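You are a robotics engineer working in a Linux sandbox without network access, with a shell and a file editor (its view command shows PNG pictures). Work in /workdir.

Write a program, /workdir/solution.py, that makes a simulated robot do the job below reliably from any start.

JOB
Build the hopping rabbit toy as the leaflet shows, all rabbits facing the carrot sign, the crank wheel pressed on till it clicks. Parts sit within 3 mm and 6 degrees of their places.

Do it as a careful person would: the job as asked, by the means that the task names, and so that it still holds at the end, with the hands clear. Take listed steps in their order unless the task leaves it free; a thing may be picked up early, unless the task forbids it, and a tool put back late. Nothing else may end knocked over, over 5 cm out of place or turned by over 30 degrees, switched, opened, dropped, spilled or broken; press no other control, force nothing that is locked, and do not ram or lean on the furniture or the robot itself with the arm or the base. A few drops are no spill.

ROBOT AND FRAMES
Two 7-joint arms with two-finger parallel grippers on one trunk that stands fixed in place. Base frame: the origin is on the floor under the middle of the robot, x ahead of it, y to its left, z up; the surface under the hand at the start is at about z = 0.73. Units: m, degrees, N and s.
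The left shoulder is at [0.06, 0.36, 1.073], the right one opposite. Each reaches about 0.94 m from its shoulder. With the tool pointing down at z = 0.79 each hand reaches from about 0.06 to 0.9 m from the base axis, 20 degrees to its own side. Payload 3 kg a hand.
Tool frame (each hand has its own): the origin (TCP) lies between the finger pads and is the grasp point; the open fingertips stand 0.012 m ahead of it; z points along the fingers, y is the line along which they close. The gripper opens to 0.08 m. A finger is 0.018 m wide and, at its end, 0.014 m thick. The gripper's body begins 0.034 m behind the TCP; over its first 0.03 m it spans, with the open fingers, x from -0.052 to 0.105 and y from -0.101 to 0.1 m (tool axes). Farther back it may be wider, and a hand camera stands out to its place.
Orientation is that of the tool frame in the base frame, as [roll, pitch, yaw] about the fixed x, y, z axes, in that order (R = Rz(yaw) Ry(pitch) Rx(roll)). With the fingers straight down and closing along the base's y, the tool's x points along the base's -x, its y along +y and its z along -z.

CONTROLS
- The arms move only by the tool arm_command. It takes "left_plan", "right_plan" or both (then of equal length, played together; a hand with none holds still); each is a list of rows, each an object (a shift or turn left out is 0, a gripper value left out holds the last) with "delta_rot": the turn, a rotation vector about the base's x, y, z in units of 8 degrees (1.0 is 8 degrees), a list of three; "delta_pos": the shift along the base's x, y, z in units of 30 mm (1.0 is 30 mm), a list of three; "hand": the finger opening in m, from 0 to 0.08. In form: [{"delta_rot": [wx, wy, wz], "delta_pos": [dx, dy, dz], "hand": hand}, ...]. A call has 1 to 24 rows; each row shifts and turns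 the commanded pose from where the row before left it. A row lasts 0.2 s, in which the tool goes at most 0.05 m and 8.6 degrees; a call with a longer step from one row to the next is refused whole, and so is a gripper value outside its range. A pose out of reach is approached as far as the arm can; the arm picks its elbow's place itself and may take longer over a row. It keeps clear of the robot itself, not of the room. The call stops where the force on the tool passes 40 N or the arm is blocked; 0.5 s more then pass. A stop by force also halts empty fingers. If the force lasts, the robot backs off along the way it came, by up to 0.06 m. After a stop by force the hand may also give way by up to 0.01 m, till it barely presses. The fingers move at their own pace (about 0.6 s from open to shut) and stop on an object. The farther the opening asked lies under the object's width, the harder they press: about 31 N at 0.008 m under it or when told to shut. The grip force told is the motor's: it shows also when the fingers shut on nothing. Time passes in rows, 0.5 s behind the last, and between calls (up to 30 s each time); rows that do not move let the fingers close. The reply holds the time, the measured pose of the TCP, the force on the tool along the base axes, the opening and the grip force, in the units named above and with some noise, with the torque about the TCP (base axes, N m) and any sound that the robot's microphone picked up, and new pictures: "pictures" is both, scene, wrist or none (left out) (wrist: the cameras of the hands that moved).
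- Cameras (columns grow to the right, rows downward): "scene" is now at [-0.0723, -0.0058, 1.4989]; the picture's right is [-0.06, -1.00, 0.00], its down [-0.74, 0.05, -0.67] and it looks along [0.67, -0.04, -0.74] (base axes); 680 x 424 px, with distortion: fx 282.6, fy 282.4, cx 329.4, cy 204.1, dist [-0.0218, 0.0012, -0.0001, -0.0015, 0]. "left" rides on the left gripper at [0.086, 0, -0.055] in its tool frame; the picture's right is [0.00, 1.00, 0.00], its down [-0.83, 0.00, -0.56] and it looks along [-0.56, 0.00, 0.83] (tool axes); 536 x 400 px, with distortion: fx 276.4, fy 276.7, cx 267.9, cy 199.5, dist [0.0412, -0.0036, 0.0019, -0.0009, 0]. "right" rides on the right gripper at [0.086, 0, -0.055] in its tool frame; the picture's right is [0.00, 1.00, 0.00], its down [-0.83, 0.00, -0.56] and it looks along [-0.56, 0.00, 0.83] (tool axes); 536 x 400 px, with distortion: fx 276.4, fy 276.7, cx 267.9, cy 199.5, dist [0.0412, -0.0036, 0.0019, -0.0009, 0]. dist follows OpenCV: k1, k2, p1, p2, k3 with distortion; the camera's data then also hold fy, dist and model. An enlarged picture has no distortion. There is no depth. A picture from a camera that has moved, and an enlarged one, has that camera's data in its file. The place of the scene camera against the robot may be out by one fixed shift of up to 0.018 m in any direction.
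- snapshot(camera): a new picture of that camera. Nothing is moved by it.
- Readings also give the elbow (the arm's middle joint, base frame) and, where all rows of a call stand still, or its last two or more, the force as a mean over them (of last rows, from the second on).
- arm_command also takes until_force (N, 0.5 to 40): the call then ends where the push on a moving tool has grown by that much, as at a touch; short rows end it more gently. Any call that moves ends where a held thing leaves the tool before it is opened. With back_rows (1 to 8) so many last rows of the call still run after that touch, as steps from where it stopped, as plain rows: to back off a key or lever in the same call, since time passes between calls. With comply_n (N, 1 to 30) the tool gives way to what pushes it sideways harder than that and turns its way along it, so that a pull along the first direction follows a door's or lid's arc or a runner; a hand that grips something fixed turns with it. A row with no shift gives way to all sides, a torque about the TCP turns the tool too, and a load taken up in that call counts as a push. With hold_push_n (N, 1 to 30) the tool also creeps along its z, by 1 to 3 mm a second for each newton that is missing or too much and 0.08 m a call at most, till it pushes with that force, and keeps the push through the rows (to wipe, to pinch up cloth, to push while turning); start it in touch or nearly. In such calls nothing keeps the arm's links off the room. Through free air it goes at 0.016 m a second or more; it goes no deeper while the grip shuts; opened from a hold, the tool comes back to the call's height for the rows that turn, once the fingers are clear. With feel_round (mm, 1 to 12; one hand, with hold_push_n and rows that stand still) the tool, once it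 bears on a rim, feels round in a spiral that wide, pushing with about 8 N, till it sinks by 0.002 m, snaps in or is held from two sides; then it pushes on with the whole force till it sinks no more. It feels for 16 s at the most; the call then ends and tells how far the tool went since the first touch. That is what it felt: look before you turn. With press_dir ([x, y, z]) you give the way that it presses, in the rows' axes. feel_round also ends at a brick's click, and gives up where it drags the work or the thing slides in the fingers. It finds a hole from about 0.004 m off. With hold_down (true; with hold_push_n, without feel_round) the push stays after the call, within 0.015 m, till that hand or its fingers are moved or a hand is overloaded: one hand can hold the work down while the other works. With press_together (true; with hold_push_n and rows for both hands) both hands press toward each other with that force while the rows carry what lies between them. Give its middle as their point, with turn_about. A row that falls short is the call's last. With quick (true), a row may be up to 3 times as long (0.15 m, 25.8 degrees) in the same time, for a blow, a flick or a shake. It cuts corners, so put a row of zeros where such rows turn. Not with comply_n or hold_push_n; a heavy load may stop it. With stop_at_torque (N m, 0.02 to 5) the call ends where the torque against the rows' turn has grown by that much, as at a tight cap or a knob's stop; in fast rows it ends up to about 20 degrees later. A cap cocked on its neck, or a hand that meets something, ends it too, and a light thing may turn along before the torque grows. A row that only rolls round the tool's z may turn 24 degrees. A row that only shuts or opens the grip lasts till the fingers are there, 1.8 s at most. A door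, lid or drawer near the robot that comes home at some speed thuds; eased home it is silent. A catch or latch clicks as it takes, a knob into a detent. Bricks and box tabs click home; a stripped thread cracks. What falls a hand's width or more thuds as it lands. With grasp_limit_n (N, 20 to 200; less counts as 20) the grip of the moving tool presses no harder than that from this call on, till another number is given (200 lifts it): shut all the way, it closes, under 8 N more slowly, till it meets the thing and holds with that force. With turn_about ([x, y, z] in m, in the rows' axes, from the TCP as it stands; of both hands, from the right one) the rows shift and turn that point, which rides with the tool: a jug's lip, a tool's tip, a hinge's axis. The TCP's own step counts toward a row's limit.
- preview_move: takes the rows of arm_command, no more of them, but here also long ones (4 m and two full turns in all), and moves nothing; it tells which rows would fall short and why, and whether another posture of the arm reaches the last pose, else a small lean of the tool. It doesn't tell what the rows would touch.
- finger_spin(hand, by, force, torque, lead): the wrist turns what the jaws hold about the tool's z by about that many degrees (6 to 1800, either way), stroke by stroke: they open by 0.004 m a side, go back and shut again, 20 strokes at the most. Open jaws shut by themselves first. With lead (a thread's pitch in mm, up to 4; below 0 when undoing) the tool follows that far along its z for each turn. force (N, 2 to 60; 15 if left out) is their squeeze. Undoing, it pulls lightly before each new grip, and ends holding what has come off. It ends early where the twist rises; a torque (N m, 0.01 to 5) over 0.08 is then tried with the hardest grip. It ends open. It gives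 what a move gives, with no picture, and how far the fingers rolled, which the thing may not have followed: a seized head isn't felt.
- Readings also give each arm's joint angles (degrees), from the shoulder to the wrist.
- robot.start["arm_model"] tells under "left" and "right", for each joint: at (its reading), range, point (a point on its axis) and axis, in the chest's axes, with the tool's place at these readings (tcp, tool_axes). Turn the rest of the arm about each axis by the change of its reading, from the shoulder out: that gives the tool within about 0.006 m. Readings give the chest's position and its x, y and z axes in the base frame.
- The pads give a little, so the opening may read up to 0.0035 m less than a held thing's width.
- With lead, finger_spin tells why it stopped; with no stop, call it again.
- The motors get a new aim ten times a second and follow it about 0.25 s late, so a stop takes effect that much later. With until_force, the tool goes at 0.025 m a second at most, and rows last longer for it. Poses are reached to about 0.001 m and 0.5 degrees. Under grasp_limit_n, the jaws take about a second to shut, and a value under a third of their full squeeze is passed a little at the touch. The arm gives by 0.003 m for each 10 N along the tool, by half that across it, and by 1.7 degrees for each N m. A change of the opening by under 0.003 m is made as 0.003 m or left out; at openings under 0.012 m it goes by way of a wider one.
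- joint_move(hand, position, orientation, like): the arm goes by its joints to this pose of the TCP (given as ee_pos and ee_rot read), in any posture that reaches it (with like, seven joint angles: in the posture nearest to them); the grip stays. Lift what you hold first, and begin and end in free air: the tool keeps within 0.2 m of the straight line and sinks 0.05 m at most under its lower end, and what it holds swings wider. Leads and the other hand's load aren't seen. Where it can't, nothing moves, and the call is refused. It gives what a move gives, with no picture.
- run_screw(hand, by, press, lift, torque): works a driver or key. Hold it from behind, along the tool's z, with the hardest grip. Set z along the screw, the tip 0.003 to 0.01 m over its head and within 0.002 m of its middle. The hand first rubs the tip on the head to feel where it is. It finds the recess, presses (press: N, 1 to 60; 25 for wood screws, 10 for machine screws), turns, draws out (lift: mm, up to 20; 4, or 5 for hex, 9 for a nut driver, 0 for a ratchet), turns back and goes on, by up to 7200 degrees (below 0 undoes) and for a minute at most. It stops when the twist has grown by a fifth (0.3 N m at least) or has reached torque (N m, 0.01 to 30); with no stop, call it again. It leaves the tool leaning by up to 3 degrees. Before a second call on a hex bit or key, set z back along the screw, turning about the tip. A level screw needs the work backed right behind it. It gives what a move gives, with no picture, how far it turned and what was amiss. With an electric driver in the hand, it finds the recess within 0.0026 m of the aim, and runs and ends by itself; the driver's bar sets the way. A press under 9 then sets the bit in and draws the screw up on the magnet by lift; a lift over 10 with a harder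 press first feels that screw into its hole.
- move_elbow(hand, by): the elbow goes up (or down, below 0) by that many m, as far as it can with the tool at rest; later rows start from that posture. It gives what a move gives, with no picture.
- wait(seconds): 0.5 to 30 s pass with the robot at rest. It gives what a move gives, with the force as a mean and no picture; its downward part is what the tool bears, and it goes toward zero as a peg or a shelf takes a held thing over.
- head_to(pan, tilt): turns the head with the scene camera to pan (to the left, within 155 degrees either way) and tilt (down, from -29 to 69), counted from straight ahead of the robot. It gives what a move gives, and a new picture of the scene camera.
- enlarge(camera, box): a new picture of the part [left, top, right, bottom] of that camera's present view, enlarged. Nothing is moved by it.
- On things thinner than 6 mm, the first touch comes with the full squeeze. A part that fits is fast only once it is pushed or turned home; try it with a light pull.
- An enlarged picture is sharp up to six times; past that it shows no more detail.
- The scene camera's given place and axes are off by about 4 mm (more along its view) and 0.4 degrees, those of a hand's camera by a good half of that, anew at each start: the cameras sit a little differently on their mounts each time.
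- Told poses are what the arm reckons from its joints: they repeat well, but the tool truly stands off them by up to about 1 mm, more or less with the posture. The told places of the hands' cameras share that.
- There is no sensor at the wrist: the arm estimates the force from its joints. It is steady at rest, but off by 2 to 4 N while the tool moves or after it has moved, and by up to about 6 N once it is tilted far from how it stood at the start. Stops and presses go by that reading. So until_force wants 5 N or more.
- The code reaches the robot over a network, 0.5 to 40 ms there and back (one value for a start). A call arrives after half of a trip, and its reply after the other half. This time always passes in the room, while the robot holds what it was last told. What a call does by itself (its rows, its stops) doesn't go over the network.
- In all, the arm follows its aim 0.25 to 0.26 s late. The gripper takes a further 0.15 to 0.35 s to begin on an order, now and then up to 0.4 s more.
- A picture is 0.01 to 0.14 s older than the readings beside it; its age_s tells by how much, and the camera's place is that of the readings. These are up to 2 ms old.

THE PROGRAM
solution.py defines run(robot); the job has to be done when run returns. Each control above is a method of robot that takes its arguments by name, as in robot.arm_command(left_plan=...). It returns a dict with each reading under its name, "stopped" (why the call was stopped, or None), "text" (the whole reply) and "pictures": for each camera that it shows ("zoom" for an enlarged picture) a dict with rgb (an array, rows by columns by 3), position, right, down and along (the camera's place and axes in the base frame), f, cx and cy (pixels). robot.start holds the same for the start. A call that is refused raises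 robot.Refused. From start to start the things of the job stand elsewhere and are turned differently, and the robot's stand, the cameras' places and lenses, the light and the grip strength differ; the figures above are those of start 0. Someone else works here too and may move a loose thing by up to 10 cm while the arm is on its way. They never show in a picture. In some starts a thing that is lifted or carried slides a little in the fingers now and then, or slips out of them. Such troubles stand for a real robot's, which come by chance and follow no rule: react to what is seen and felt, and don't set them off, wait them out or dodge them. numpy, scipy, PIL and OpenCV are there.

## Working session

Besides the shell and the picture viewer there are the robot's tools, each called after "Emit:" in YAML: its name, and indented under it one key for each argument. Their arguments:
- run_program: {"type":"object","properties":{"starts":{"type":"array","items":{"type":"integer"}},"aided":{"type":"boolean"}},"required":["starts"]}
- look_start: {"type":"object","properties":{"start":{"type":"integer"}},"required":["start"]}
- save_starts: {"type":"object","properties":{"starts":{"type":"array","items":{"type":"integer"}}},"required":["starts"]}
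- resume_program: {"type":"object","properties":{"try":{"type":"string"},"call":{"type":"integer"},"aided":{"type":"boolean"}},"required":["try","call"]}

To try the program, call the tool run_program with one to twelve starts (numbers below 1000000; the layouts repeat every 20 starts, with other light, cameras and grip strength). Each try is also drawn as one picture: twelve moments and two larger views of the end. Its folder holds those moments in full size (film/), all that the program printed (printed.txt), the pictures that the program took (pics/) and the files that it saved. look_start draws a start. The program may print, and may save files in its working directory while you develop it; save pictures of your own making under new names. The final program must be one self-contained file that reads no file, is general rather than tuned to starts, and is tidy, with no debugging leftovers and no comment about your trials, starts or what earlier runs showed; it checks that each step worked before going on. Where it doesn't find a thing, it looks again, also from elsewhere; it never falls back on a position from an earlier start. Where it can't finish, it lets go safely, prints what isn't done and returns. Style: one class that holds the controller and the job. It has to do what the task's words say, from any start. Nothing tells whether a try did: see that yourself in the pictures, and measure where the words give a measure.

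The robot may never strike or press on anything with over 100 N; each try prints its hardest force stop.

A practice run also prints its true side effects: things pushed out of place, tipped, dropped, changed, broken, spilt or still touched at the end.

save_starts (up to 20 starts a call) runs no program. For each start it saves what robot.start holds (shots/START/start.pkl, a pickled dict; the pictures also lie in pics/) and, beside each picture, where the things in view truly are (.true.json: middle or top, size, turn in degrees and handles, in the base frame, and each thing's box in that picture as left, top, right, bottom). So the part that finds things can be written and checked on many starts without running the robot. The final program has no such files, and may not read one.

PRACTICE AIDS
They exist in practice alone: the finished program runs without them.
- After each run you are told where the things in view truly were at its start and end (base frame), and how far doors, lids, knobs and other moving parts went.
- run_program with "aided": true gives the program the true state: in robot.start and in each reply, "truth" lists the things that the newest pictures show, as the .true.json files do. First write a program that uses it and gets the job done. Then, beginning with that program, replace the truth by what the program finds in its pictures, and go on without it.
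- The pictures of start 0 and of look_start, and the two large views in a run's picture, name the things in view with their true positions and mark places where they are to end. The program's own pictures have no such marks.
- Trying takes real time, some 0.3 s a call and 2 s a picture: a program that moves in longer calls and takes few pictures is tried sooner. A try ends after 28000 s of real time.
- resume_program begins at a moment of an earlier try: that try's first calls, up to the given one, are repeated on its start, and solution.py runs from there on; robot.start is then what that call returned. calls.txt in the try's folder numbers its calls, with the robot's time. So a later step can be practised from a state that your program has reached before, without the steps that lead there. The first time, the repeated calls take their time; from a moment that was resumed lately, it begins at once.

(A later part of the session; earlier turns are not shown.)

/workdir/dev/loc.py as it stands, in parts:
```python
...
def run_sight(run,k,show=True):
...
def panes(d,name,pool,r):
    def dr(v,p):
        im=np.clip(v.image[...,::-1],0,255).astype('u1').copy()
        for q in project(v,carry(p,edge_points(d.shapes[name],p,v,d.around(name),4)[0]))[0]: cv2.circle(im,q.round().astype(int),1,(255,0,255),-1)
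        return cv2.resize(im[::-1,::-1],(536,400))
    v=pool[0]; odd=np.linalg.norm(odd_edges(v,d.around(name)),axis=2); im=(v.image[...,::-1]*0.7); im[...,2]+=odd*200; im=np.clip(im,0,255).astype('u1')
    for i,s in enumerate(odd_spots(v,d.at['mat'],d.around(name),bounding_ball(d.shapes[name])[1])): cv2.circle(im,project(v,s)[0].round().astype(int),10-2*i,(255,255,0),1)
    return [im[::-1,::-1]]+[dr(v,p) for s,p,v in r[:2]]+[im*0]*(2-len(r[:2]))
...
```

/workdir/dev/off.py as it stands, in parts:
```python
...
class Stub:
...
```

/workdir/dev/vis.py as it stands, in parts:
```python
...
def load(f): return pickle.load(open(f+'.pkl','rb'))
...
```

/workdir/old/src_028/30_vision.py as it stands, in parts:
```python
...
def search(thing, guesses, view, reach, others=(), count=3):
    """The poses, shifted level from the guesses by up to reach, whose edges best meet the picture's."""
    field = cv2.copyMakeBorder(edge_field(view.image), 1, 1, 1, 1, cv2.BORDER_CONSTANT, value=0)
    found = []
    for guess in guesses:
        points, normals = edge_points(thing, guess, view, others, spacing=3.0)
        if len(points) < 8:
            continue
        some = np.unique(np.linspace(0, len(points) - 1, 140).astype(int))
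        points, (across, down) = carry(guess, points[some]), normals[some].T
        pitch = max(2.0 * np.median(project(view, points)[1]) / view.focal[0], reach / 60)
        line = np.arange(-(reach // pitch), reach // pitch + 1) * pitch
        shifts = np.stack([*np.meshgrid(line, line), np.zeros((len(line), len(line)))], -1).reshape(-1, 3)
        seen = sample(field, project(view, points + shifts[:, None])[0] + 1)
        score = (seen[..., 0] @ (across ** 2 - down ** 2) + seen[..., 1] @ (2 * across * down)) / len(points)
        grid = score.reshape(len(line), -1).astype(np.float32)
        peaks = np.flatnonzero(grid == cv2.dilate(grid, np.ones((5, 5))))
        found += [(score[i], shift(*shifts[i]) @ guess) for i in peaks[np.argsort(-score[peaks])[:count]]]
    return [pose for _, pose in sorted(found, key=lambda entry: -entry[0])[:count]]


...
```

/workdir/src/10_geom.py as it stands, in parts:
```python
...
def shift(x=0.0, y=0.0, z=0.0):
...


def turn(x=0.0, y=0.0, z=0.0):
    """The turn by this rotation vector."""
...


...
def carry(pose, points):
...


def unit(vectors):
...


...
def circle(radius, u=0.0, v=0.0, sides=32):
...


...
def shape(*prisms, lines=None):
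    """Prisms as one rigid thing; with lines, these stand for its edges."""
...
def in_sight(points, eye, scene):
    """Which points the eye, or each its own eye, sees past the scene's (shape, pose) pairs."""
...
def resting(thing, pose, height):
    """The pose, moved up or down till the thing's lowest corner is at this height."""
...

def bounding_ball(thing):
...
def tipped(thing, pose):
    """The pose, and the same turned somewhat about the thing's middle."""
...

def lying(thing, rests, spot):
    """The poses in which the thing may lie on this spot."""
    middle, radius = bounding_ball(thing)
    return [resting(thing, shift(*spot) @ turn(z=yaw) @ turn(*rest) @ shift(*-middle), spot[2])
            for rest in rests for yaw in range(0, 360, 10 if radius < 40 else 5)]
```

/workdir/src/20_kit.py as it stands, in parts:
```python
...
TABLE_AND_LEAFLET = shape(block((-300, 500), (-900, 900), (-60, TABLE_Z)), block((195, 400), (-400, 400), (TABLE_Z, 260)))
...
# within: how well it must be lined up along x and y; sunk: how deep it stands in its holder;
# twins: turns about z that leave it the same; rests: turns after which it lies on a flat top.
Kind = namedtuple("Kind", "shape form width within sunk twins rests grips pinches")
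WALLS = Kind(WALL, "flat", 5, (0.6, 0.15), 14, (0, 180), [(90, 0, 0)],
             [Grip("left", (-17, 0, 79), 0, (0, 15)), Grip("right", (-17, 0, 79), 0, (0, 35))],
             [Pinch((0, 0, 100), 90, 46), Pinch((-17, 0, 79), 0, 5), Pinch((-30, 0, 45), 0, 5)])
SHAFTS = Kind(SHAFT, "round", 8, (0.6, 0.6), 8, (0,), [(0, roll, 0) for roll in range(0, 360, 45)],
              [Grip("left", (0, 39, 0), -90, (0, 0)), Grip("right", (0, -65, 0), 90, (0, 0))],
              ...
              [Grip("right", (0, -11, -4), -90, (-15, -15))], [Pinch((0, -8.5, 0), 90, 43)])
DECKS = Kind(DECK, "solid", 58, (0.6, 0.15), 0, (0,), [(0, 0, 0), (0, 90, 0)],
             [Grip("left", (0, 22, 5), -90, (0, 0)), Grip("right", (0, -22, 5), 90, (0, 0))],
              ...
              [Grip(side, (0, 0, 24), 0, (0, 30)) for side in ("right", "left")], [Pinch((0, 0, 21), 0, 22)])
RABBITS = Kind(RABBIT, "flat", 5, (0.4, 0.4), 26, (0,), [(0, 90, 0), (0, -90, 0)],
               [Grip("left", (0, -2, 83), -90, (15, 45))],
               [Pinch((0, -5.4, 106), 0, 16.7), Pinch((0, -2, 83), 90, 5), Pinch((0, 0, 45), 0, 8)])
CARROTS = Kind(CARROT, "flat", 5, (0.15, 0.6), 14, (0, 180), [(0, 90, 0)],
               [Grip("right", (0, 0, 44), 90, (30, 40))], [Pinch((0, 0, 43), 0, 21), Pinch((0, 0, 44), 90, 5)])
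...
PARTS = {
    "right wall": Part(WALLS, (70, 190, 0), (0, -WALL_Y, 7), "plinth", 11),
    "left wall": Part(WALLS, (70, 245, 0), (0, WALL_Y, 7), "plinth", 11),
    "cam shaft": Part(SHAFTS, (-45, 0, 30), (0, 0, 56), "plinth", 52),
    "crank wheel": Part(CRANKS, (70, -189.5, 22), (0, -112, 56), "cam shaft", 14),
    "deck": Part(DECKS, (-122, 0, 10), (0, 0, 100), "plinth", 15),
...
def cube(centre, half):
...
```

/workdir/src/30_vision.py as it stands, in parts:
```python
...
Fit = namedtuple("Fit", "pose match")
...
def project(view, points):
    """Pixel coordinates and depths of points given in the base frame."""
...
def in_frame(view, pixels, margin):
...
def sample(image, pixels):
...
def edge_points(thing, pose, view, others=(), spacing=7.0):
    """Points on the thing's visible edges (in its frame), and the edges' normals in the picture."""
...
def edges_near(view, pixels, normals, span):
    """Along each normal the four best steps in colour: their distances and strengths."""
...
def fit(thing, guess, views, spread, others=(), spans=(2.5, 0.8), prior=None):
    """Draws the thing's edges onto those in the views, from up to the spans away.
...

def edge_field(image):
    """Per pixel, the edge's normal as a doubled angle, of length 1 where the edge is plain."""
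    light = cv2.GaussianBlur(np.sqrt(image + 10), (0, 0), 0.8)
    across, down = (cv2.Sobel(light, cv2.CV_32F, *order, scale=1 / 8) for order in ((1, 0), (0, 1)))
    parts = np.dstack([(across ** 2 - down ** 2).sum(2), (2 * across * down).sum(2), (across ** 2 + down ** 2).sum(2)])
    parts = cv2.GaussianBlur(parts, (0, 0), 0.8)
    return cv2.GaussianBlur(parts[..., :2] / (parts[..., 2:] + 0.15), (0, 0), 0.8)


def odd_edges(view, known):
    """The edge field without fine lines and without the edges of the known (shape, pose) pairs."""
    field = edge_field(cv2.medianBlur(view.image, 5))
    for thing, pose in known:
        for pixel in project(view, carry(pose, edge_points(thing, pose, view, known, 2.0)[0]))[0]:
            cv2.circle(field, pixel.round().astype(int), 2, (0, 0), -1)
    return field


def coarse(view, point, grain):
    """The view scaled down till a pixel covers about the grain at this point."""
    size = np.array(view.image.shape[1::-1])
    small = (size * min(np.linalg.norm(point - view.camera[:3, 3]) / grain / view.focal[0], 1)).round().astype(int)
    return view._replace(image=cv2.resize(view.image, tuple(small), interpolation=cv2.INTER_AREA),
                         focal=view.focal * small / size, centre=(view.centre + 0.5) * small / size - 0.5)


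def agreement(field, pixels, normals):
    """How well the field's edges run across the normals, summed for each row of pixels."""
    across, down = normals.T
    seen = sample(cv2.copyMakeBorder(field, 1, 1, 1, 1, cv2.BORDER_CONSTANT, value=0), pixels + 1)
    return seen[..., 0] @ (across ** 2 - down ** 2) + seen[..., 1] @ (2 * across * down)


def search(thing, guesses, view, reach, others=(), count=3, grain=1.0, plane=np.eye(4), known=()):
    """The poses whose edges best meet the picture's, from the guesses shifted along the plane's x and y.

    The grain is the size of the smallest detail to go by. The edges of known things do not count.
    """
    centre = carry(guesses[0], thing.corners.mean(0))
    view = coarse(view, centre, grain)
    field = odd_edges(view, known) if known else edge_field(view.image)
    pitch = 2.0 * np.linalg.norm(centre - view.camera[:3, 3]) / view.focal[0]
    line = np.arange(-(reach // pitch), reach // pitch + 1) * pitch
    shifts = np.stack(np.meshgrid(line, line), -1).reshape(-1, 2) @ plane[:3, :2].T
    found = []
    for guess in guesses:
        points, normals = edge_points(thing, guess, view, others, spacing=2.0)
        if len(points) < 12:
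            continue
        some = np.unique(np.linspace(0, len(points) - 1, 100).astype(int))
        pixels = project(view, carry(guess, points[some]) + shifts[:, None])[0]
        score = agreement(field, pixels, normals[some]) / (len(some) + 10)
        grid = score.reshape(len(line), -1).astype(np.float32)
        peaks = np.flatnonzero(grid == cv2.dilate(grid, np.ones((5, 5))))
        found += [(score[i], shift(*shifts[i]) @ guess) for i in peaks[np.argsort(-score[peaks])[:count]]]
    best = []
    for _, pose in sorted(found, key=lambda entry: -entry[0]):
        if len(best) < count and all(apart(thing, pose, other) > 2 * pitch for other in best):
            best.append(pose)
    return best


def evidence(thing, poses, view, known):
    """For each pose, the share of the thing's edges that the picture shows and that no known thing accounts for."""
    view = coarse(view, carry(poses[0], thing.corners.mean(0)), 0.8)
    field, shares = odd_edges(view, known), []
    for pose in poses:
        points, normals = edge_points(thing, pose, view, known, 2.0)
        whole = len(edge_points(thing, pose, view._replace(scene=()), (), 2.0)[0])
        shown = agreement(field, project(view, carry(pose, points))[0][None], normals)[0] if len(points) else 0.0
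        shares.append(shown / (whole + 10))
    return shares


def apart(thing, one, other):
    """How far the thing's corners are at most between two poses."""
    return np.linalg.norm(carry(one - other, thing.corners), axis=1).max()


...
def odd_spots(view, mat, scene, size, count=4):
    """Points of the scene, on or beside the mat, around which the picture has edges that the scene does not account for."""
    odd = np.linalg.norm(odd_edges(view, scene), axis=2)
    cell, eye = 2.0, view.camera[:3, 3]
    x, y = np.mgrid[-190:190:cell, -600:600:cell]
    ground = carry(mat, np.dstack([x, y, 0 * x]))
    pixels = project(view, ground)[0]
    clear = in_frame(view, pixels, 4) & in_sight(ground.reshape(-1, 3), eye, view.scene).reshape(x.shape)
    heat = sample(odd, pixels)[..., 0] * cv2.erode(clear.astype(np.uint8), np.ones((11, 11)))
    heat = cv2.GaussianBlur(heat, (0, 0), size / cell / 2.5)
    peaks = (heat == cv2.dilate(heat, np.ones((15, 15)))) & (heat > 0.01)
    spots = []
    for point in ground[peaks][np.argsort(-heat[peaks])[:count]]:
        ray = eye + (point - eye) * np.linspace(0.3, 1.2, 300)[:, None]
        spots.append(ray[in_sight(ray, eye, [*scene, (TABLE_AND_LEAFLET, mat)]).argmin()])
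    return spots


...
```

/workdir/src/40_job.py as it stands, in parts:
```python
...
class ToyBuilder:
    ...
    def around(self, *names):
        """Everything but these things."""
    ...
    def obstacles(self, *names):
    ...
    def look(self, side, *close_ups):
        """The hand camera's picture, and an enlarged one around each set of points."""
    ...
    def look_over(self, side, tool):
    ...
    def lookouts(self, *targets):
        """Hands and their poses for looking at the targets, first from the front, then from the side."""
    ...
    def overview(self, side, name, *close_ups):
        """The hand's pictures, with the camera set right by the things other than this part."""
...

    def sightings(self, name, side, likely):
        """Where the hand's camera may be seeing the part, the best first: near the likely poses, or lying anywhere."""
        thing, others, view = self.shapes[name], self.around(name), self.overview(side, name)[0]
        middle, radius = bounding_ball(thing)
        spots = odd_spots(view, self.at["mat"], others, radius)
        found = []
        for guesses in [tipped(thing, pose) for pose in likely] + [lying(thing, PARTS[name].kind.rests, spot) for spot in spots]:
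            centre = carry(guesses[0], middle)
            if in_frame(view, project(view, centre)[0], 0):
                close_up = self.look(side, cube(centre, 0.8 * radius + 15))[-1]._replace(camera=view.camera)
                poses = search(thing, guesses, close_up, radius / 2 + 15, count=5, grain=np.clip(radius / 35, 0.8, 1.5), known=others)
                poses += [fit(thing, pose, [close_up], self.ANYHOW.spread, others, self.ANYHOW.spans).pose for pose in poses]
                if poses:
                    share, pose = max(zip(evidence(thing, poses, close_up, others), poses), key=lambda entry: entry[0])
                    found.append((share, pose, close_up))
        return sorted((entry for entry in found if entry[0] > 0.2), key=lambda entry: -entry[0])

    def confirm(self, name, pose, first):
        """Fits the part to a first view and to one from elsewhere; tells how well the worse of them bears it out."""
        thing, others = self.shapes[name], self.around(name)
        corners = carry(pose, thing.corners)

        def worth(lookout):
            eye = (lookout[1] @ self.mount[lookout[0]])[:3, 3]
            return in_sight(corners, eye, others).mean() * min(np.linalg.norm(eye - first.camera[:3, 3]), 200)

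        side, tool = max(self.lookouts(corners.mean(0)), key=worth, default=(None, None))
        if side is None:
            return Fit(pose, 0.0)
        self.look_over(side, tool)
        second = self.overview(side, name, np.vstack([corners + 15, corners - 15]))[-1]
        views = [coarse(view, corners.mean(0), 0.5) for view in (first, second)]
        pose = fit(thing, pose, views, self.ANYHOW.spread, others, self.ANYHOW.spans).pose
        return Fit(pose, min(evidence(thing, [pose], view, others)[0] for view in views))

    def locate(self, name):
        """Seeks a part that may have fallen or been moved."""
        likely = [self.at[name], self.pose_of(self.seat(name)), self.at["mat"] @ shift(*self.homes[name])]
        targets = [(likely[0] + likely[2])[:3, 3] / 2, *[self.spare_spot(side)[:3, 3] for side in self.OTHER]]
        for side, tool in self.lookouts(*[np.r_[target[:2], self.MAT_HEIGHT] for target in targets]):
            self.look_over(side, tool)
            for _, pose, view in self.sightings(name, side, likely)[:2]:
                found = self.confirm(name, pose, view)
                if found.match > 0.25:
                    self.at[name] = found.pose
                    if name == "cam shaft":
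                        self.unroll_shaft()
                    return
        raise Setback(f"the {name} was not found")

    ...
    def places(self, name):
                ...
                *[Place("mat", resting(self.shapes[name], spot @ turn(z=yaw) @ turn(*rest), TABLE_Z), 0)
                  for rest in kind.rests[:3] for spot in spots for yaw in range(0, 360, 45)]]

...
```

Emit:
run_program:
  starts: [0,2,4]
  aided: true

```text
start 0: the program ran to its end; ended at 753 s after 428 calls; force stops 0; side effects: none; picture: runs/040_start0/film.png
truly, at the start (base frame, m): end wall middle [0.685, 0.14, 0.804], turned -90.0 degrees; end wall middle [0.685, 0.195, 0.804], turned -90.0 degrees; cam shaft middle [0.57, -0.057, 0.779], turned -146.0 degrees; grass deck middle [0.493, -0.05, 0.765], turned -90.0 degrees; guide block middle [0.545, -0.235, 0.763], turned -90.0 degrees; white hopping rabbit middle [0.545, 0.12, 0.807], turned -90.0 degrees; guide block middle [0.545, -0.29, 0.763], turned -90.0 degrees; pink hopping rabbit middle [0.545, 0.192, 0.807], turned -90.0 degrees; guide block middle [0.545, -0.345, 0.763], turned -90.0 degrees; yellow hopping rabbit middle [0.545, 0.264, 0.807], turned -90.0 degrees; carrot sign middle [0.685, -0.34, 0.787], turned -90.0 degrees; crank wheel middle [0.685, -0.259, 0.772], turned 163.0 degrees; toy plinth middle [0.675, -0.05, 0.759], turned -90.0 degrees; cam toy board middle [0.615, -0.05, 0.757], turned -90.0 degrees; cam toy leaflet middle [0.932, -0.078, 0.863], turned -78.0 degrees
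truly, at the end (base frame, m): end wall middle [0.683, -0.081, 0.77], turned 13.0 degrees; end wall middle [0.685, 0.195, 0.804], turned -90.0 degrees; cam shaft middle [0.652, -0.092, 0.787], turned 99.0 degrees; grass deck middle [0.612, -0.052, 0.777], turned -96.0 degrees; guide block middle [0.545, -0.234, 0.764], turned -89.0 degrees; white hopping rabbit middle [0.545, 0.12, 0.807], turned -90.0 degrees; guide block middle [0.559, -0.261, 0.764], turned -80.0 degrees; pink hopping rabbit middle [0.545, 0.192, 0.807], turned -90.0 degrees; guide block middle [0.545, -0.345, 0.763], turned -90.0 degrees; yellow hopping rabbit middle [0.545, 0.264, 0.807], turned -90.0 degrees; carrot sign middle [0.725, -0.338, 0.76], turned -88.0 degrees; crank wheel middle [0.686, -0.26, 0.772], turned 160.0 degrees
pink rabbit the pink rabbit was not found
middle guide found [-1.5  2.3  1.4]
carrot sign found [-2.4 -0.4 -0.8]
crank wheel found [-2.  -0.4 -1.1]
right wall found [-1.9 -0.5 -0.5]
cam shaft found [-1.2 -1.3  2.6]
deck found [-195.7  324.6  -14.1]
built 1 calls 428 clock 753.3

start 2: the program ran to its end; ended at 672 s after 525 calls; force stops 0; side effects: none; picture: runs/040_start2/film.png
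truly, at the start (base frame, m): end wall middle [0.635, 0.24, 0.804], turned -90.0 degrees; end wall middle [0.635, 0.295, 0.804], turned -90.0 degrees; cam shaft middle [0.52, 0.043, 0.779], turned -146.0 degrees; grass deck middle [0.443, 0.05, 0.765], turned -90.0 degrees; guide block middle [0.495, -0.135, 0.763], turned -90.0 degrees; white hopping rabbit middle [0.495, 0.22, 0.807], turned -90.0 degrees; guide block middle [0.495, -0.19, 0.763], turned -90.0 degrees; pink hopping rabbit middle [0.495, 0.292, 0.807], turned -90.0 degrees; guide block middle [0.495, -0.245, 0.763], turned -90.0 degrees; yellow hopping rabbit middle [0.495, 0.364, 0.807], turned -90.0 degrees; carrot sign middle [0.635, -0.24, 0.787], turned -90.0 degrees; crank wheel middle [0.635, -0.159, 0.772], turned 163.0 degrees; toy plinth middle [0.625, 0.05, 0.759], turned -90.0 degrees; cam toy board middle [0.565, 0.05, 0.757], turned -90.0 degrees
truly, at the end (base frame, m): end wall middle [0.629, 0.026, 0.77], turned 81.0 degrees; end wall middle [0.635, 0.295, 0.804], turned -90.0 degrees; cam shaft middle [0.521, 0.044, 0.779], turned -7.0 degrees; grass deck middle [0.449, 0.052, 0.765], turned -94.0 degrees; guide block middle [0.496, -0.135, 0.763], turned -89.0 degrees; white hopping rabbit middle [0.495, 0.22, 0.807], turned -90.0 degrees; guide block middle [0.495, -0.19, 0.763], turned -90.0 degrees; pink hopping rabbit middle [0.495, 0.292, 0.807], turned -90.0 degrees; guide block middle [0.495, -0.245, 0.763], turned -90.0 degrees; yellow hopping rabbit middle [0.495, 0.364, 0.807], turned -90.0 degrees; carrot sign middle [0.628, -0.016, 0.778], turned -92.0 degrees; crank wheel middle [0.627, -0.127, 0.761], turned 84.0 degrees; cam toy board middle [0.565, 0.05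, 0.757], turned -90.0 degrees; toy plinth middle [0.625, 0.05, 0.759], turned -90.0 degrees
white rabbit the white rabbit was not found
left guide found [ 0.8  0.6 -0.3]
carrot sign the carrot sign was not found
crank wheel found [ 3.4 -1.3  9.1]
right wall found [-0.7 -0.3  0.8]
cam shaft found [0.1 0.4 0.1]
deck found [-0.5  0.3  0.1]
built 1 calls 525 clock 671.6

start 4: the program ran to its end; ended at 657 s after 507 calls; force stops 0; side effects: none; picture: runs/040_start4/film.png
truly, at the start (base frame, m): end wall middle [0.685, 0.24, 0.804], turned -90.0 degrees; end wall middle [0.685, 0.295, 0.804], turned -90.0 degrees; cam shaft middle [0.57, 0.043, 0.779], turned -146.0 degrees; grass deck middle [0.493, 0.05, 0.765], turned -90.0 degrees; guide block middle [0.545, -0.135, 0.763], turned -90.0 degrees; white hopping rabbit middle [0.545, 0.22, 0.807], turned -90.0 degrees; guide block middle [0.545, -0.19, 0.763], turned -90.0 degrees; pink hopping rabbit middle [0.545, 0.292, 0.807], turned -90.0 degrees; guide block middle [0.545, -0.245, 0.763], turned -90.0 degrees; yellow hopping rabbit middle [0.545, 0.364, 0.807], turned -90.0 degrees; carrot sign middle [0.685, -0.24, 0.787], turned -90.0 degrees; crank wheel middle [0.685, -0.159, 0.772], turned 163.0 degrees; toy plinth middle [0.675, 0.05, 0.759], turned -90.0 degrees; cam toy board middle [0.615, 0.05, 0.757], turned -90.0 degrees; cam toy leaflet middle [0.94, 0.03, 0.863], turned -95.0 degrees
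truly, at the end (base frame, m): end wall middle [0.685, 0.241, 0.804], turned -90.0 degrees; end wall middle [0.685, 0.295, 0.804], turned -90.0 degrees; cam shaft middle [0.57, 0.043, 0.779], turned -148.0 degrees; grass deck middle [0.492, 0.05, 0.765], turned -90.0 degrees; guide block middle [0.545, -0.135, 0.763], turned -90.0 degrees; white hopping rabbit middle [0.545, 0.221, 0.807], turned -90.0 degrees; guide block middle [0.683, 0.076, 0.781], turned -90.0 degrees; pink hopping rabbit middle [0.545, 0.293, 0.807], turned -90.0 degrees; guide block middle [0.545, -0.245, 0.763], turned -90.0 degrees; yellow hopping rabbit middle [0.545, 0.365, 0.807], turned -90.0 degrees; carrot sign middle [0.722, -0.095, 0.752], turned -77.0 degrees; crank wheel middle [0.673, -0.131, 0.761], turned 89.0 degrees; cam toy board middle [0.615, 0.05, 0.757], turned -90.0 degrees; toy plinth middle [0.675, 0.05, 0.759], turned -90.0 degrees
pink rabbit the pink rabbit was not found
middle guide found [-0.3 -0.   0.7]
carrot sign the carrot sign was not found
crank wheel found [ 2.4 -4.2  8.6]
right wall found [-0.8 -0.2  0.4]
cam shaft found [0.5 0.6 0.6]
deck found [-1.2  0.6  0.7]
built 1 calls 507 clock 657.1
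```

```bash
cd /workdir && for n in 0 2 4; do echo "-- $n"; dev/lg 040_start$n 130 | awk '/== DROP/{n=0} /SIGHT|CONFIRM/{n++; if(n<=3) print}' | sed -E 's/(\.[0-9])[0-9]+ /\1 /g; s/ true / T/' ; done | cut -c1-110 | head -60
```

```text
-- 0
 SIGHT v009 pink rabbit left 30.5s 0.2 [245.6 -98.7 -58.8] 0.2 [0.4 0.9 -1.4] 0.2 [-1. 1.5 -0.2]
 CONFIRM v016 pink rabbit match 0.0 [161.2 126.4 -1.3 84.1 -52.7 69.21] T[247.8 -97.5 -60.7]
 CONFIRM v017 pink rabbit match 0.2 [-69.9 242.2 0.1 0.0 -0.2 0.04] T[-1.2 1.5 -0.1]
 SIGHT v084 middle guide right 25.6s 0.4 [-2. 1.5 4.] 0.4 [-1.9 3.8 -1.8] 0.2 [149.5 174.9 155.2]
 CONFIRM v092 middle guide match 0.3 [-55.1 -218.8 4.3 -39.3 -4.4 9.09] T[-1.5 2.3 1.4]
 SIGHT v096 carrot sign right 19.9s 0.3 [84.4 321.1 -13.3] 0.3 [3.3 -1. -11.1] 0.2 [-19.1 2.4 24.2]
 CONFIRM v104 carrot sign match 0.1 [203.8 0.1 -5.7 -73.4 62.3 67.82] T[88.6 323.9 -16.4]
 CONFIRM v105 carrot sign match 0.4 [73.5 -289.3 17.4 -0.4 101.5 2.03] T[-2.4 -0.4 -0.8]
 SIGHT v109 crank wheel right 35.7s 0.5 [106.4 247.1 -11.1] 0.5 [-2.2 -0.6 -0.9] 0.5 [-5.3 -0.8 2.9]
 CONFIRM v117 crank wheel match 0.1 [194.9 40. 16.0 102.5 95.7 44.96] T[110. 249.8 -14.1]
 CONFIRM v118 crank wheel match 0.5 [71.0 -190.4 21.7 -0.4 -0.2 -0.4] T[-2. -0.4 -1.1]
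 SIGHT v122 right wall left 26.7s 0.6 [-2.3 -0.2 0.] 0.3 [153. 117.8 -27.1] 0.2 [36. -86.7 -1.3]
 CONFIRM v130 right wall match 0.6 [64.8 23.0 20.8 90.0 -0.3 0.53] T[-1.9 -0.5 -0.5]
 SIGHT v134 cam shaft left 103.5s 0.2 [-5. 37.8 6.]
 CONFIRM v141 cam shaft match 0.2 [35.8 -11.8 41.6 -155.2 16.0 -87.78] T[-1.7 36.4 3.1]
 SIGHT v142 cam shaft left 139.4s 0.2 [-1.7 36.3 2.8]
 SIGHT v159 deck right 40.1s 0.5 [-194.4 44.3 -19.1] 0.2 [-170.8 36.5 -8.6] 0.2 [220.3 4.4 -34.9]
 CONFIRM v166 deck match 0.2 [-191.8 40.3 14.8 -127.1 -0.5 127.37] T[-194.7 43.1 -12.3]
 CONFIRM v167 deck match 0.0 [-172.0 32.0 13.2 21.5 -6.8 -0.94] T[-170.4 33.1 -9.4]
-- 2
 SIGHT v009 white rabbit left 33.7s
 SIGHT v017 white rabbit left 27.4s 0.2 [-42.3 48. -67.]
 CONFIRM v024 white rabbit match 0.0 [-166.4 355.0 -8.3 -3.3 90.0 -3.46] T[-40.7 42. -65.]
 SIGHT v080 left guide right 27.5s 0.4 [4.7 0.5 0.9] 0.3 [4.4 0.7 -2.6] 0.2 [65.4 511.5 -3.3]
 CONFIRM v088 left guide match 0.1 [-61.0 -188.2 1.4 -6.8 -19.8 2.13] T[2.9 -0.5 1.4]
 CONFIRM v089 left guide match 0.1 [-54.5 -185.3 15.3 69.8 -70.0 -68.31] T[2.7 0.1 1.7]
 SIGHT v107 carrot sign right 24.3s 0.2 [4.9 -4.4 -7.]
 CONFIRM v115 carrot sign match 0.1 [64.0 -104.5 18.5 -63.4 75.6 65.17] T[7.9 -2.2 -10.7]
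 SIGHT v116 carrot sign left 13.8s 0.3 [-1.2 -17.9 -4.8] 0.2 [-189.2 413.1 -46.] 0.2 [33.8 417.2 -41.5]
 SIGHT v178 crank wheel right 41.0s 0.5 [3. -1.4 9.7] 0.2 [3.2 117. 26.2] 0.2 [2.4 -2.8 5.2]
 CONFIRM v186 crank wheel match 0.5 [69.0 -186.3 27.2 121.6 33.2 8.38] T[3.4 -1.3 9.1]
 SIGHT v190 right wall left 31.0s 0.6 [-1.2 0.1 1.6]
 CONFIRM v198 right wall match 0.6 [63.9 29.5 20.9 89.9 -0.5 0.36] T[-0.7 -0.3 0.8]
 SIGHT v202 cam shaft right 67.9s 0.4 [1.2 0.9 -1.] 0.4 [1. 0.9 -0.7]
 CONFIRM v208 cam shaft match 0.4 [-44.9 0.5 30.9 -0.0 -0.6 0.02] T[0.1 0.4 0.1]
 SIGHT v212 deck left 20.0s 0.7 [-0.7 0.2 0.1] 0.6 [-0.8 0.2 -0.] 0.4 [170.1 36.9 88.9]
 CONFIRM v217 deck match 0.7 [-115.9 2.0 10.1 -0.0 -1.0 -3.73] T[-0.5 0.3 0.1]
-- 4
 SIGHT v009 pink rabbit left 31.5s 0.2 [290.3 -216.6 -58.6] 0.2 [-0.7 0.9 0.] 0.2 [-0. 0.6 -0.8]
 CONFIRM v016 pink rabbit match 0.1 [218.3 -98.4 -5.1 -68.9 -72.5 -78.56] T[295.4 -210.1 -61.3]
 CONFIRM v017 pink rabbit match 0.2 [-69.8 242.1 0.0 0.1 -0.3 0.3] T[-0.6 1. 0.3]
 SIGHT v083 middle guide right 27.6s 0.4 [-1.5 -1.1 1.9] 0.4 [-1.6 -1.1 1.9] 0.2 [-2.8 -51.4 1.7]
 CONFIRM v091 middle guide match 0.4 [67.7 26.1 18.4 -0.1 -0.2 90.08] T[-0.3 -0. 0.7]
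 SIGHT v095 carrot sign right 19.9s 0.2 [24.9 20.9 -32.2] 0.2 [-217. 72.5 7.3]
 CONFIRM v103 carrot sign match -0.0 [59.1 -156.7 6.2 -32.1 81.2 21.83] T[24. 20.5 -28.6]
 CONFIRM v104 carrot sign match -0.0 [-155.2 -80.7 8.9 3.2 7.7 -0.04] T[-215.5 70.5 8.8]
 SIGHT v167 crank wheel right 39.4s 0.4 [2. -4.3 9.3] 0.4 [4. -2.4 9.1] 0.4 [3.8 -2.7 9.1]
 CONFIRM v175 crank wheel match 0.4 [67.2 -189.7 27.0 118.7 54.1 30.84] T[2.4 -4.2 8.6]
 SIGHT v179 right wall left 29.1s 0.3 [-0.8 -0.6 -0.]
 CONFIRM v187 right wall match 0.3 [70.0 190.3 0.4 -0.0 -0.0 -0.04] T[-0.8 -0.2 0.4]
 SIGHT v191 cam shaft right 112.0s 0.4 [1.6 0.8 -0.5] 0.4 [1.4 0.8 -0.3]
 CONFIRM v198 cam shaft match 0.4 [-44.8 -0.0 31.0 -0.0 0.4 -0.18] T[0.5 0.6 0.6]
 SIGHT v202 deck left 45.8s 0.7 [-1.7 0.6 0.8] 0.4 [2.4 1.5 -10.8] 0.3 [294.4 175.4 77.6]
 CONFIRM v210 deck match 0.7 [-122.9 0.0 10.3 0.0 -0.4 -0.29] T[-1.2 0.6 0.7]
```

```bash
cd /workdir && python dev/loc.py 040_start2:9 040_start4:95 040_start2:178 040_start0:134
```

```text
040_start2 9 white rabbit 10.3s
040_start4 95 carrot sign 5.1s 0.26 [ 25.  21. -32.]
040_start2 178 crank wheel 12.7s 0.56 [ 3. -1. 10.] 0.24 [  3. 117.  26.] 0.23 [ 2. -3.  5.]
040_start0 134 cam shaft 58.7s
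```

View /workdir/pics/t.png

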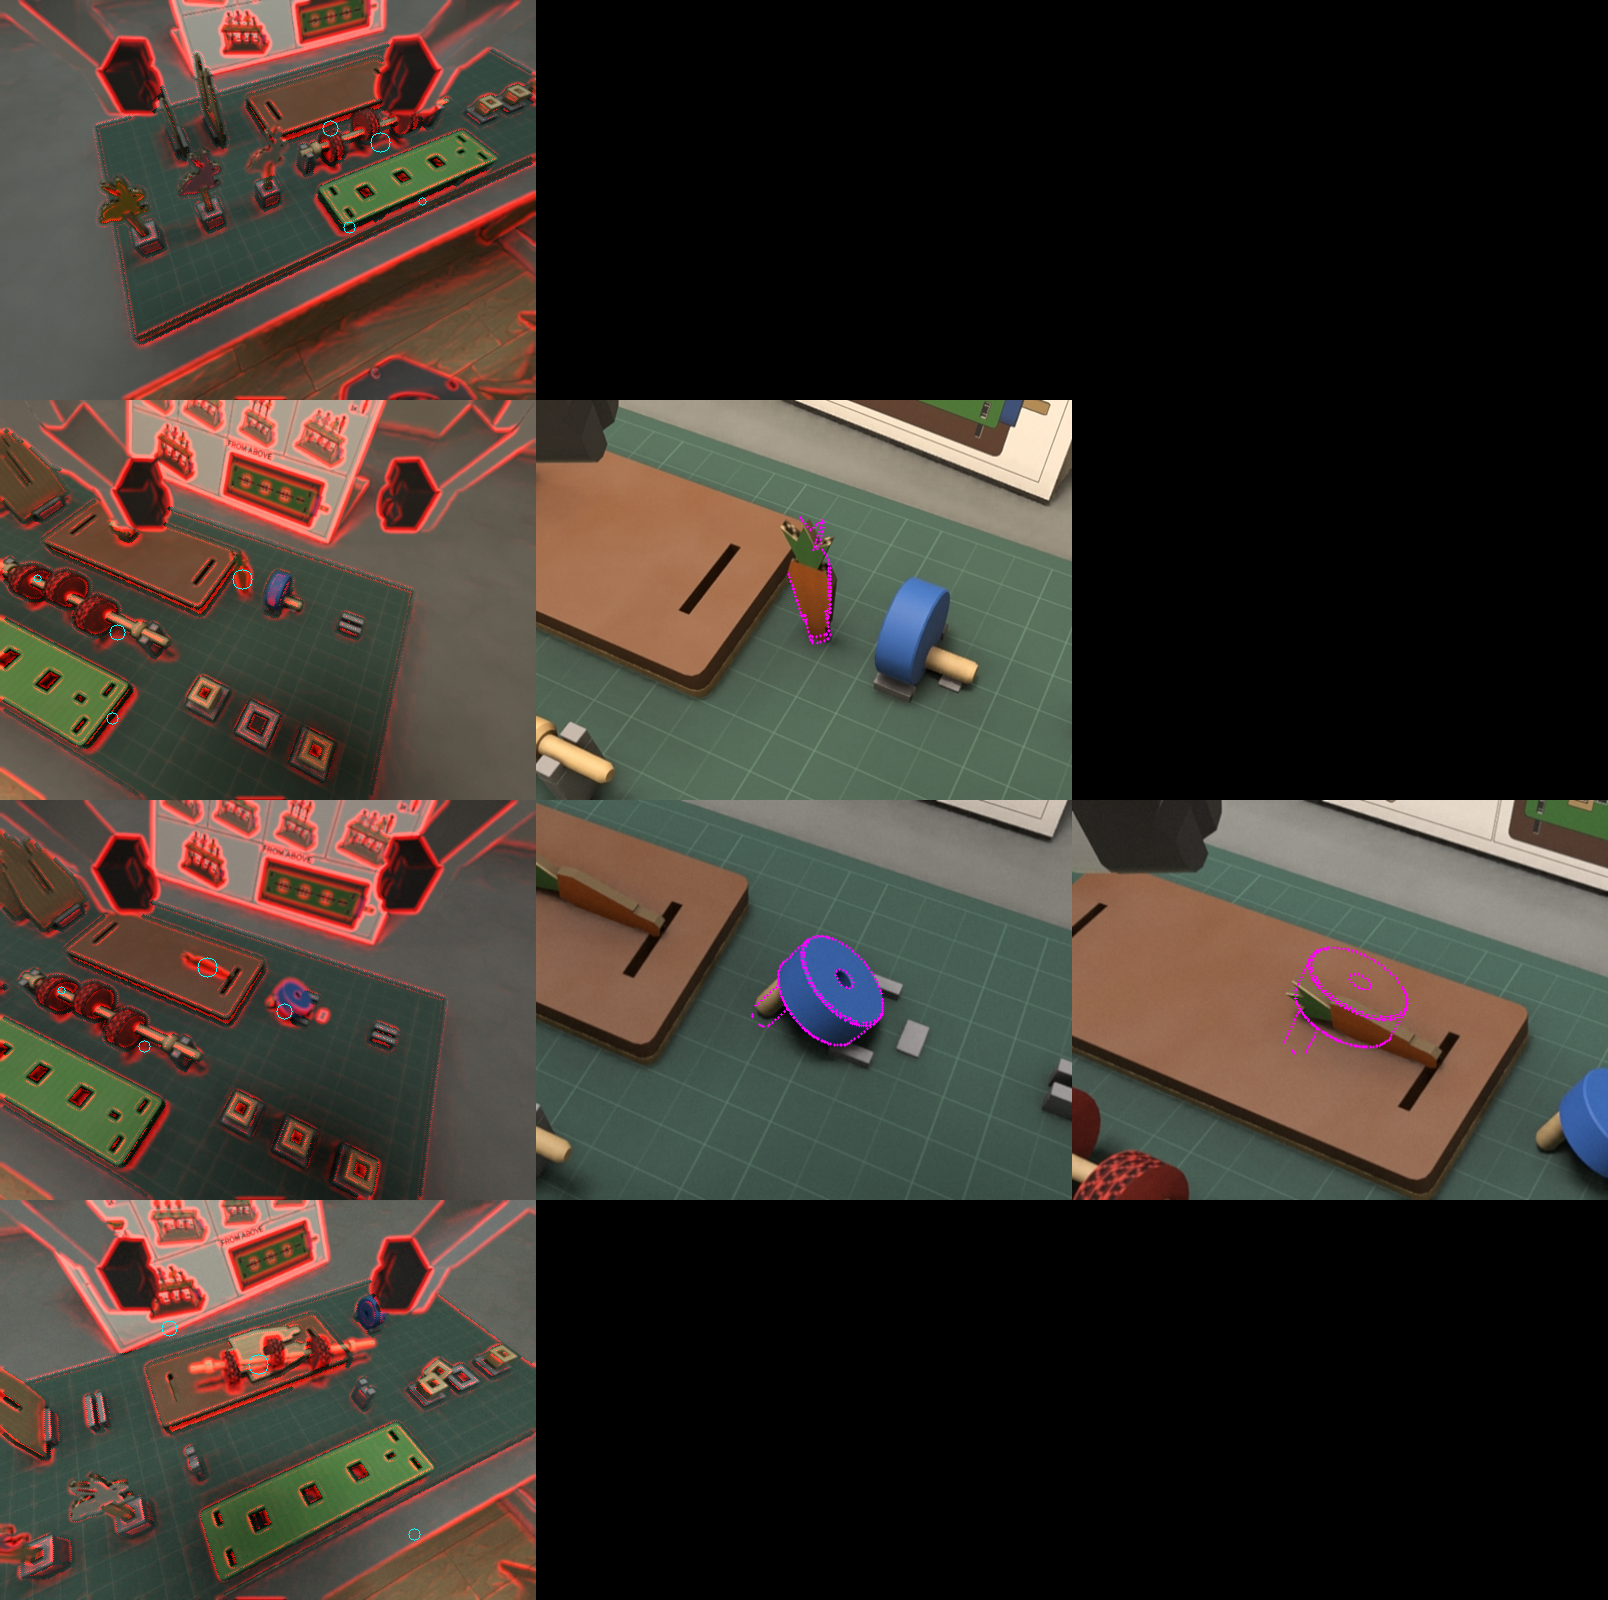

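```bash
cd /workdir && python - <<'E'
p='src/30_vision.py'; s=open(p).read()
old=s[s.index('def odd_edges(view, known):'):s.index('def coarse(view')]
s=s.replace(old,'''def unclaimed(view, known, margin):
    """A mask of the pixels that lie farther than the margin from the edges of the known (shape, pose) pairs."""
    mask = np.ones(view.image.shape[:2], np.float32)
    for thing, pose in known:
        for pixel in project(view, carry(pose, edge_points(thing, pose, view, known, margin)[0]))[0]:
            cv2.circle(mask, pixel.round().astype(int), margin, 0, -1)
    return mask


def odd_edges(view, known):
    """The edge field without fine lines and without the edges of known things."""
    return edge_field(cv2.medianBlur(view.image, 5), 0.05) * unclaimed(view, known, 2)[..., None]


''')
s=s.replace("def edge_field(image):","def edge_field(image, faint=0.15):").replace("(parts[..., 2:] + 0.15)","(parts[..., 2:] + faint)")
old=s[s.index('def agreement(field'):s.index('def search(')]
s=s.replace(old,'')
s=s.replace('''    field = odd_edges(view, known) if known else edge_field(view.image)
''','''    field = np.pad(odd_edges(view, known) if known else edge_field(view.image), ((1, 1), (1, 1), (0, 0)))
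''')
s=s.replace('''        pixels = project(view, carry(guess, points[some]) + shifts[:, None])[0]
        score = agreement(field, pixels, normals[some]) / (len(some) + 10)
''','''        points, (across, down) = carry(guess, points[some]), normals[some].T
        seen = sample(field, project(view, points + shifts[:, None])[0] + 1)
        score = (seen[..., 0] @ (across ** 2 - down ** 2) + seen[..., 1] @ (2 * across * down)) / (len(points) + 10)
''')
old=s[s.index('def evidence('):s.index('def apart(')]
s=s.replace(old,'''def evidence(thing, poses, view, known):
    """For each pose, the share of the thing's edges that the picture shows and that no known thing accounts for."""
    view = coarse(view, carry(poses[0], thing.corners.mean(0)), 0.4)
    mask, shares = unclaimed(view, known, 3), np.zeros(len(poses))
    for index, pose in enumerate(poses):
        points, normals = edge_points(thing, pose, view, known, 4.0)
        if len(points):
            pixels = project(view, carry(pose, points))[0]
            place, strength = edges_near(view, pixels, normals, 2)
            shown = ((np.abs(place) < 1.2) & (strength > 0)).any(1) @ sample(mask, pixels)[:, 0]
            shares[index] = shown / (len(edge_points(thing, pose, view._replace(scene=()), (), 4.0)[0]) + 15)
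    return shares


''')
open(p,'w').write(s)
p='src/10_geom.py'; s=open(p).read()
old=s[s.index('def lying(thing'):]
s=s.replace(old,'''def lying(thing, rests, spot, eye):
    """The poses in which the thing may lie in front of this spot, as the eye sees it."""
    middle, radius = bounding_ball(thing)
    back = (eye - spot) / (eye - spot)[2]
    poses = [resting(thing, turn(z=yaw) @ turn(*rest) @ shift(*-middle), 0)
             for rest in rests for yaw in range(0, 360, 10 if radius < 40 else 5)]
    return [shift(*spot + back * [1, 1, 0] * carry(pose, middle)[2]) @ pose for pose in poses]

''')
open(p,'w').write(s)
p='src/20_kit.py'; s=open(p).read()
s=s.replace("(0, 180), [(90, 0, 0)],","(0, 180), [(90, 0, 0), (0, 90, 0), (0, 0, 0)],")
s=s.replace("[(0, roll, 0) for roll in range(0, 360, 45)]","[(0, roll, 0) for roll in (0, 90, 180, 270)]")
s=s.replace("[(0, 90, 0), (0, -90, 0)],","[(0, 90, 0), (0, -90, 0), (100, 0, 0), (-100, 0, 0)],")
s=s.replace("(0, 180), [(0, 90, 0)],","(0, 180), [(0, 90, 0), (85, 0, 0), (0, 0, 0)],")
s=s.replace("[(0, 0, 0), (0, 90, 0)],","[(0, 0, 0), (0, 180, 0), (0, 90, 0)],")
s=s.replace("rests: turns after which it lies on a flat top.","rests: turns after which it lies on a flat top, the steadiest first.")
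open(p,'w').write(s)
p='src/40_job.py'; s=open(p).read()
old=s[s.index('    def sightings(self'):s.index('    def locate(self')]
s=s.replace(old,'''    def sightings(self, name, side, likely):
        """Where the hand's camera may be seeing the part, the best first: lying anywhere, or near a likely pose."""
        thing, others, view = self.shapes[name], self.around(name), self.overview(side, name)[0]
        middle, radius = bounding_ball(thing)
        spots = odd_spots(view, self.at["mat"], others, radius)
        groups = [tipped(thing, pose) for pose in likely]
        groups += [lying(thing, PARTS[name].kind.rests, spot, view.camera[:3, 3]) for spot in spots]
        found = []
        for guesses in groups:
            centre = carry(guesses[0], middle)
            if in_frame(view, project(view, centre)[0], 0) and all(share < 0.65 for share, *_ in found):
                close_up = self.look(side, cube(centre, 0.8 * radius + 15))[-1]._replace(camera=view.camera)
                poses = search(thing, guesses, close_up, radius / 2 + 15, count=8, grain=np.clip(radius / 50, 0.7, 1.5), known=others)
                poses = [fit(thing, pose, [close_up], self.ANYHOW.spread, others, self.ANYHOW.spans).pose for pose in poses + guesses[:1]]
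                shares = evidence(thing, poses, close_up, others)
                found.append((shares.max(), poses[shares.argmax()], close_up))
        return sorted((entry for entry in found if entry[0] > 0.3), key=lambda entry: -entry[0])

    def confirm(self, name, pose, first):
        """Fits the part to a first view and to one from elsewhere; tells how well they bear it out."""
        thing, others = self.shapes[name], self.around(name)
        corners = carry(pose, thing.corners)
        sight = unit(corners.mean(0) - first.camera[:3, 3])

        def worth(lookout):
            eye = (lookout[1] @ self.mount[lookout[0]])[:3, 3]
            return in_sight(corners, eye, others).mean() * min(np.linalg.norm(np.cross(eye - corners.mean(0), sight)), 180)

        side, tool = max(self.lookouts(corners.mean(0)), key=worth, default=(None, None))
        if side is None:
            return Fit(pose, 0.0)
        self.look_over(side, tool)
        second = self.overview(side, name, np.vstack([corners + 25, corners - 25]))[-1]
        views = [coarse(view, corners.mean(0), 0.5) for view in (first, second)]
        poses = search(thing, [shift(*way * sight) @ pose for way in range(-45, 46, 2)], second, 2, count=4, known=others)
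        poses = [fit(thing, each, views, self.ANYHOW.spread, others, self.ANYHOW.spans).pose for each in poses + [pose]]
        shares = np.sqrt(np.prod([evidence(thing, poses, view, others) for view in views], 0))
        return Fit(poses[shares.argmax()], shares.max())

''')
s=s.replace("if found.match > 0.25:","if found.match > 0.45:")
s=s.replace("for rest in kind.rests[:3] for spot","for rest in kind.rests[:1 if kind.form == \"flat\" else 3] for spot")
open(p,'w').write(s)
E
cat > dev/loc2.py <<'E'
exec(open('/workdir/dev/loc.py').read().split("if __name__")[0])
for run in sys.argv[1:]:
    seen=set()
    for f in sorted(glob.glob('/workdir/runs/%s/v*_sight.pkl'%run)):
        n=pickle.load(open(f,'rb'))['name']
        if n not in seen and n not in('deck','cam shaft'): seen.add(n); run_sight(f.split('/')[-2],int(f.split('/')[-1][1:4]))
E
(python dev/loc2.py 040_start0 036_start12 > /tmp/a.txt &  python dev/loc2.py 040_start2 040_start4 > /tmp/b.txt; wait); cat /tmp/a.txt /tmp/b.txt | sed 's/  */ /g; s/\. / /g; s/\.\]/]/g'
```

```text
040_start0 9 pink rabbit 2.1s 0.65 [ 0 1 -1]
040_start0 84 middle guide 15.4s 0.49 [-2 2 4] 0.49 [157 173 156] 0.47 [-2 3 1] 0.46 [-2 3 1]
040_start0 96 carrot sign 17.6s 0.58 [ 90 292 -14] 0.50 [-27 199 183] 0.44 [-17 -14 2] 0.40 [-21 1 24]
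040_start0 109 crank wheel 19.2s 0.67 [15 25 1] 0.59 [-5 -1 3] 0.58 [-2 -1 -1] 0.52 [107 244 -12]
040_start0 122 right wall 17.3s 0.86 [-2 -0 0] 0.63 [107 -84 -26] 0.48 [ 45 -87 -2]
036_start12 54 crank wheel 5.9s 0.77 [ 0 -52 -31] 0.64 [-1 -0 1] 0.64 [-1 -0 1]
036_start12 123 carrot sign 10.0s 0.71 [-2 -1 6] 0.57 [-13 -17 28] 0.51 [ -8 -21 25] 0.39 [-41 254 18]
040_start2 9 white rabbit 33.9s 0.58 [-0 1 -0] 0.57 [ 0 1 -1] 0.53 [-130 -192 -54] 0.46 [-134 -38 -37]
040_start2 80 left guide 14.9s 0.45 [-0 1 2] 0.42 [ 27 416 -3] 0.41 [ 58 490 -3] 0.34 [ 6 190 -1]
040_start2 107 carrot sign 9.1s 0.81 [-1 -1 3]
040_start2 178 crank wheel 16.0s 0.79 [ 3 -1 10] 0.33 [ 3 1 10] 0.31 [-104 51 23]
040_start2 190 right wall 10.5s 0.81 [-1 0 1] 0.31 [ -3 -23 -0]
040_start4 9 pink rabbit 32.8s 0.63 [ 295 -197 -60] 0.61 [ 0 0 -1] 0.60 [ 1 0 -1] 0.42 [-103 -3 -31]
040_start4 83 middle guide 6.7s 0.83 [-2 -1 2]
040_start4 95 carrot sign 6.6s 0.80 [-2 1 0] 0.32 [ -17 -118 0]
040_start4 167 crank wheel 8.2s 0.77 [ 2 -4 9] 0.51 [27 -0 11] 0.35 [-99 56 22]
040_start4 179 right wall 4.1s 0.73 [-0 -0 0]
```

```bash
cd /workdir && python - <<'E'
p='src/30_vision.py'; s=open(p).read()
s=s.replace('''            place, strength = edges_near(view, pixels, normals, 2)
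            shown = ((np.abs(place) < 1.2) & (strength > 0)).any(1) @ sample(mask, pixels)[:, 0]
''','''            place, strength = edges_near(view, pixels, normals, 3)
            shown = ((np.abs(place[:, 0]) < 1) & (strength[:, 0] > 0)) @ sample(mask, pixels)[:, 0]
''')
s=s.replace("in_sight(ray, eye, [*scene, (TABLE_AND_LEAFLET, mat)])","in_sight(ray, eye, scene)")
s=s.replace("in_sight(ground.reshape(-1, 3), eye, view.scene)","in_sight(ground.reshape(-1, 3), eye, view.scene)")
open(p,'w').write(s)
p='src/40_job.py'; s=open(p).read()
s=s.replace("thing, others, view = self.shapes[name], self.around(name), self.overview","thing, others, view = self.shapes[name], self.obstacles(name), self.overview")
s=s.replace('''        thing, others = self.shapes[name], self.around(name)
        corners''','''        thing, others = self.shapes[name], self.obstacles(name)
        corners''')
s=s.replace("all(share < 0.65","all(share < 0.6").replace("if entry[0] > 0.3)","if entry[0] > 0.25)")
open(p,'w').write(s)
E
sed -i "s/odd_spots(v,d.at\['mat'\],d.around(name)/odd_spots(v,d.at['mat'],d.obstacles(name)/" dev/loc.py
(python dev/loc2.py 040_start0 036_start12 > /tmp/a.txt &  python dev/loc2.py 040_start2 040_start4 > /tmp/b.txt; wait); cat /tmp/a.txt /tmp/b.txt | sed 's/  */ /g; s/\. / /g; s/\.\]/]/g'
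```

```text
040_start0 9 pink rabbit 30.0s 0.55 [ 0 1 -2] 0.54 [-1 1 -1] 0.31 [ 253 -147 -62] 0.29 [ 71 34 -34]
040_start0 84 middle guide 14.9s 0.44 [-2 2 4] 0.43 [-2 3 1] 0.42 [-2 3 1] 0.40 [155 169 153]
040_start0 96 carrot sign 17.0s 0.41 [-21 201 186] 0.38 [ 3 -1 -10] 0.33 [-22 1 26] 0.31 [ 67 280 -8]
040_start0 109 crank wheel 17.6s 0.66 [15 25 1] 0.57 [-5 -1 3] 0.55 [-2 -1 -1] 0.34 [108 251 -13]
040_start0 122 right wall 10.5s 0.65 [-2 -0 0] 0.34 [ 32 -87 -2]
036_start12 54 crank wheel 2.4s 0.62 [-1 -0 1]
036_start12 123 carrot sign 8.7s 0.66 [-0 0 2] 0.47 [ -8 -22 26] 0.46 [ -8 -21 25] 0.35 [-45 274 20]
040_start2 9 white rabbit 30.4s 0.49 [ 0 0 -1] 0.48 [-0 1 -1] 0.46 [-131 -208 -49] 0.46 [-134 -38 -37]
040_start2 80 left guide 13.7s 0.40 [-0 1 2] 0.39 [ 27 416 -3] 0.36 [ 63 504 1] 0.34 [ 6 190 -1]
040_start2 107 carrot sign 6.1s 0.75 [-1 -1 3]
040_start2 178 crank wheel 13.8s 0.73 [ 3 -1 10] 0.30 [ 1 -7 12] 0.25 [-104 51 23]
040_start2 190 right wall 10.0s 0.64 [-1 0 1] 0.28 [ -3 -23 -0]
040_start4 9 pink rabbit 30.2s 0.54 [ 0 0 -1] 0.54 [ 0 1 -0] 0.39 [-103 -3 -31] 0.26 [100 34 -30]
040_start4 83 middle guide 6.9s 0.77 [-2 -1 2]
040_start4 95 carrot sign 8.0s 0.73 [-2 1 0] 0.32 [ -17 -118 0]
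040_start4 167 crank wheel 8.5s 0.74 [ 2 -4 9] 0.48 [27 -0 11] 0.29 [-99 56 22]
040_start4 179 right wall 4.8s 0.61 [-0 -0 0]
```

```bash
cd /workdir && python dev/loc.py 040_start2:80 040_start0:109 040_start0:96 >/dev/null && python -c "
import cv2;i=cv2.imread('pics/t.png');cv2.imwrite('pics/t.png',cv2.resize(i,None,fx=.8,fy=.8,interpolation=cv2.INTER_AREA))"
```

```text
(no output)
```

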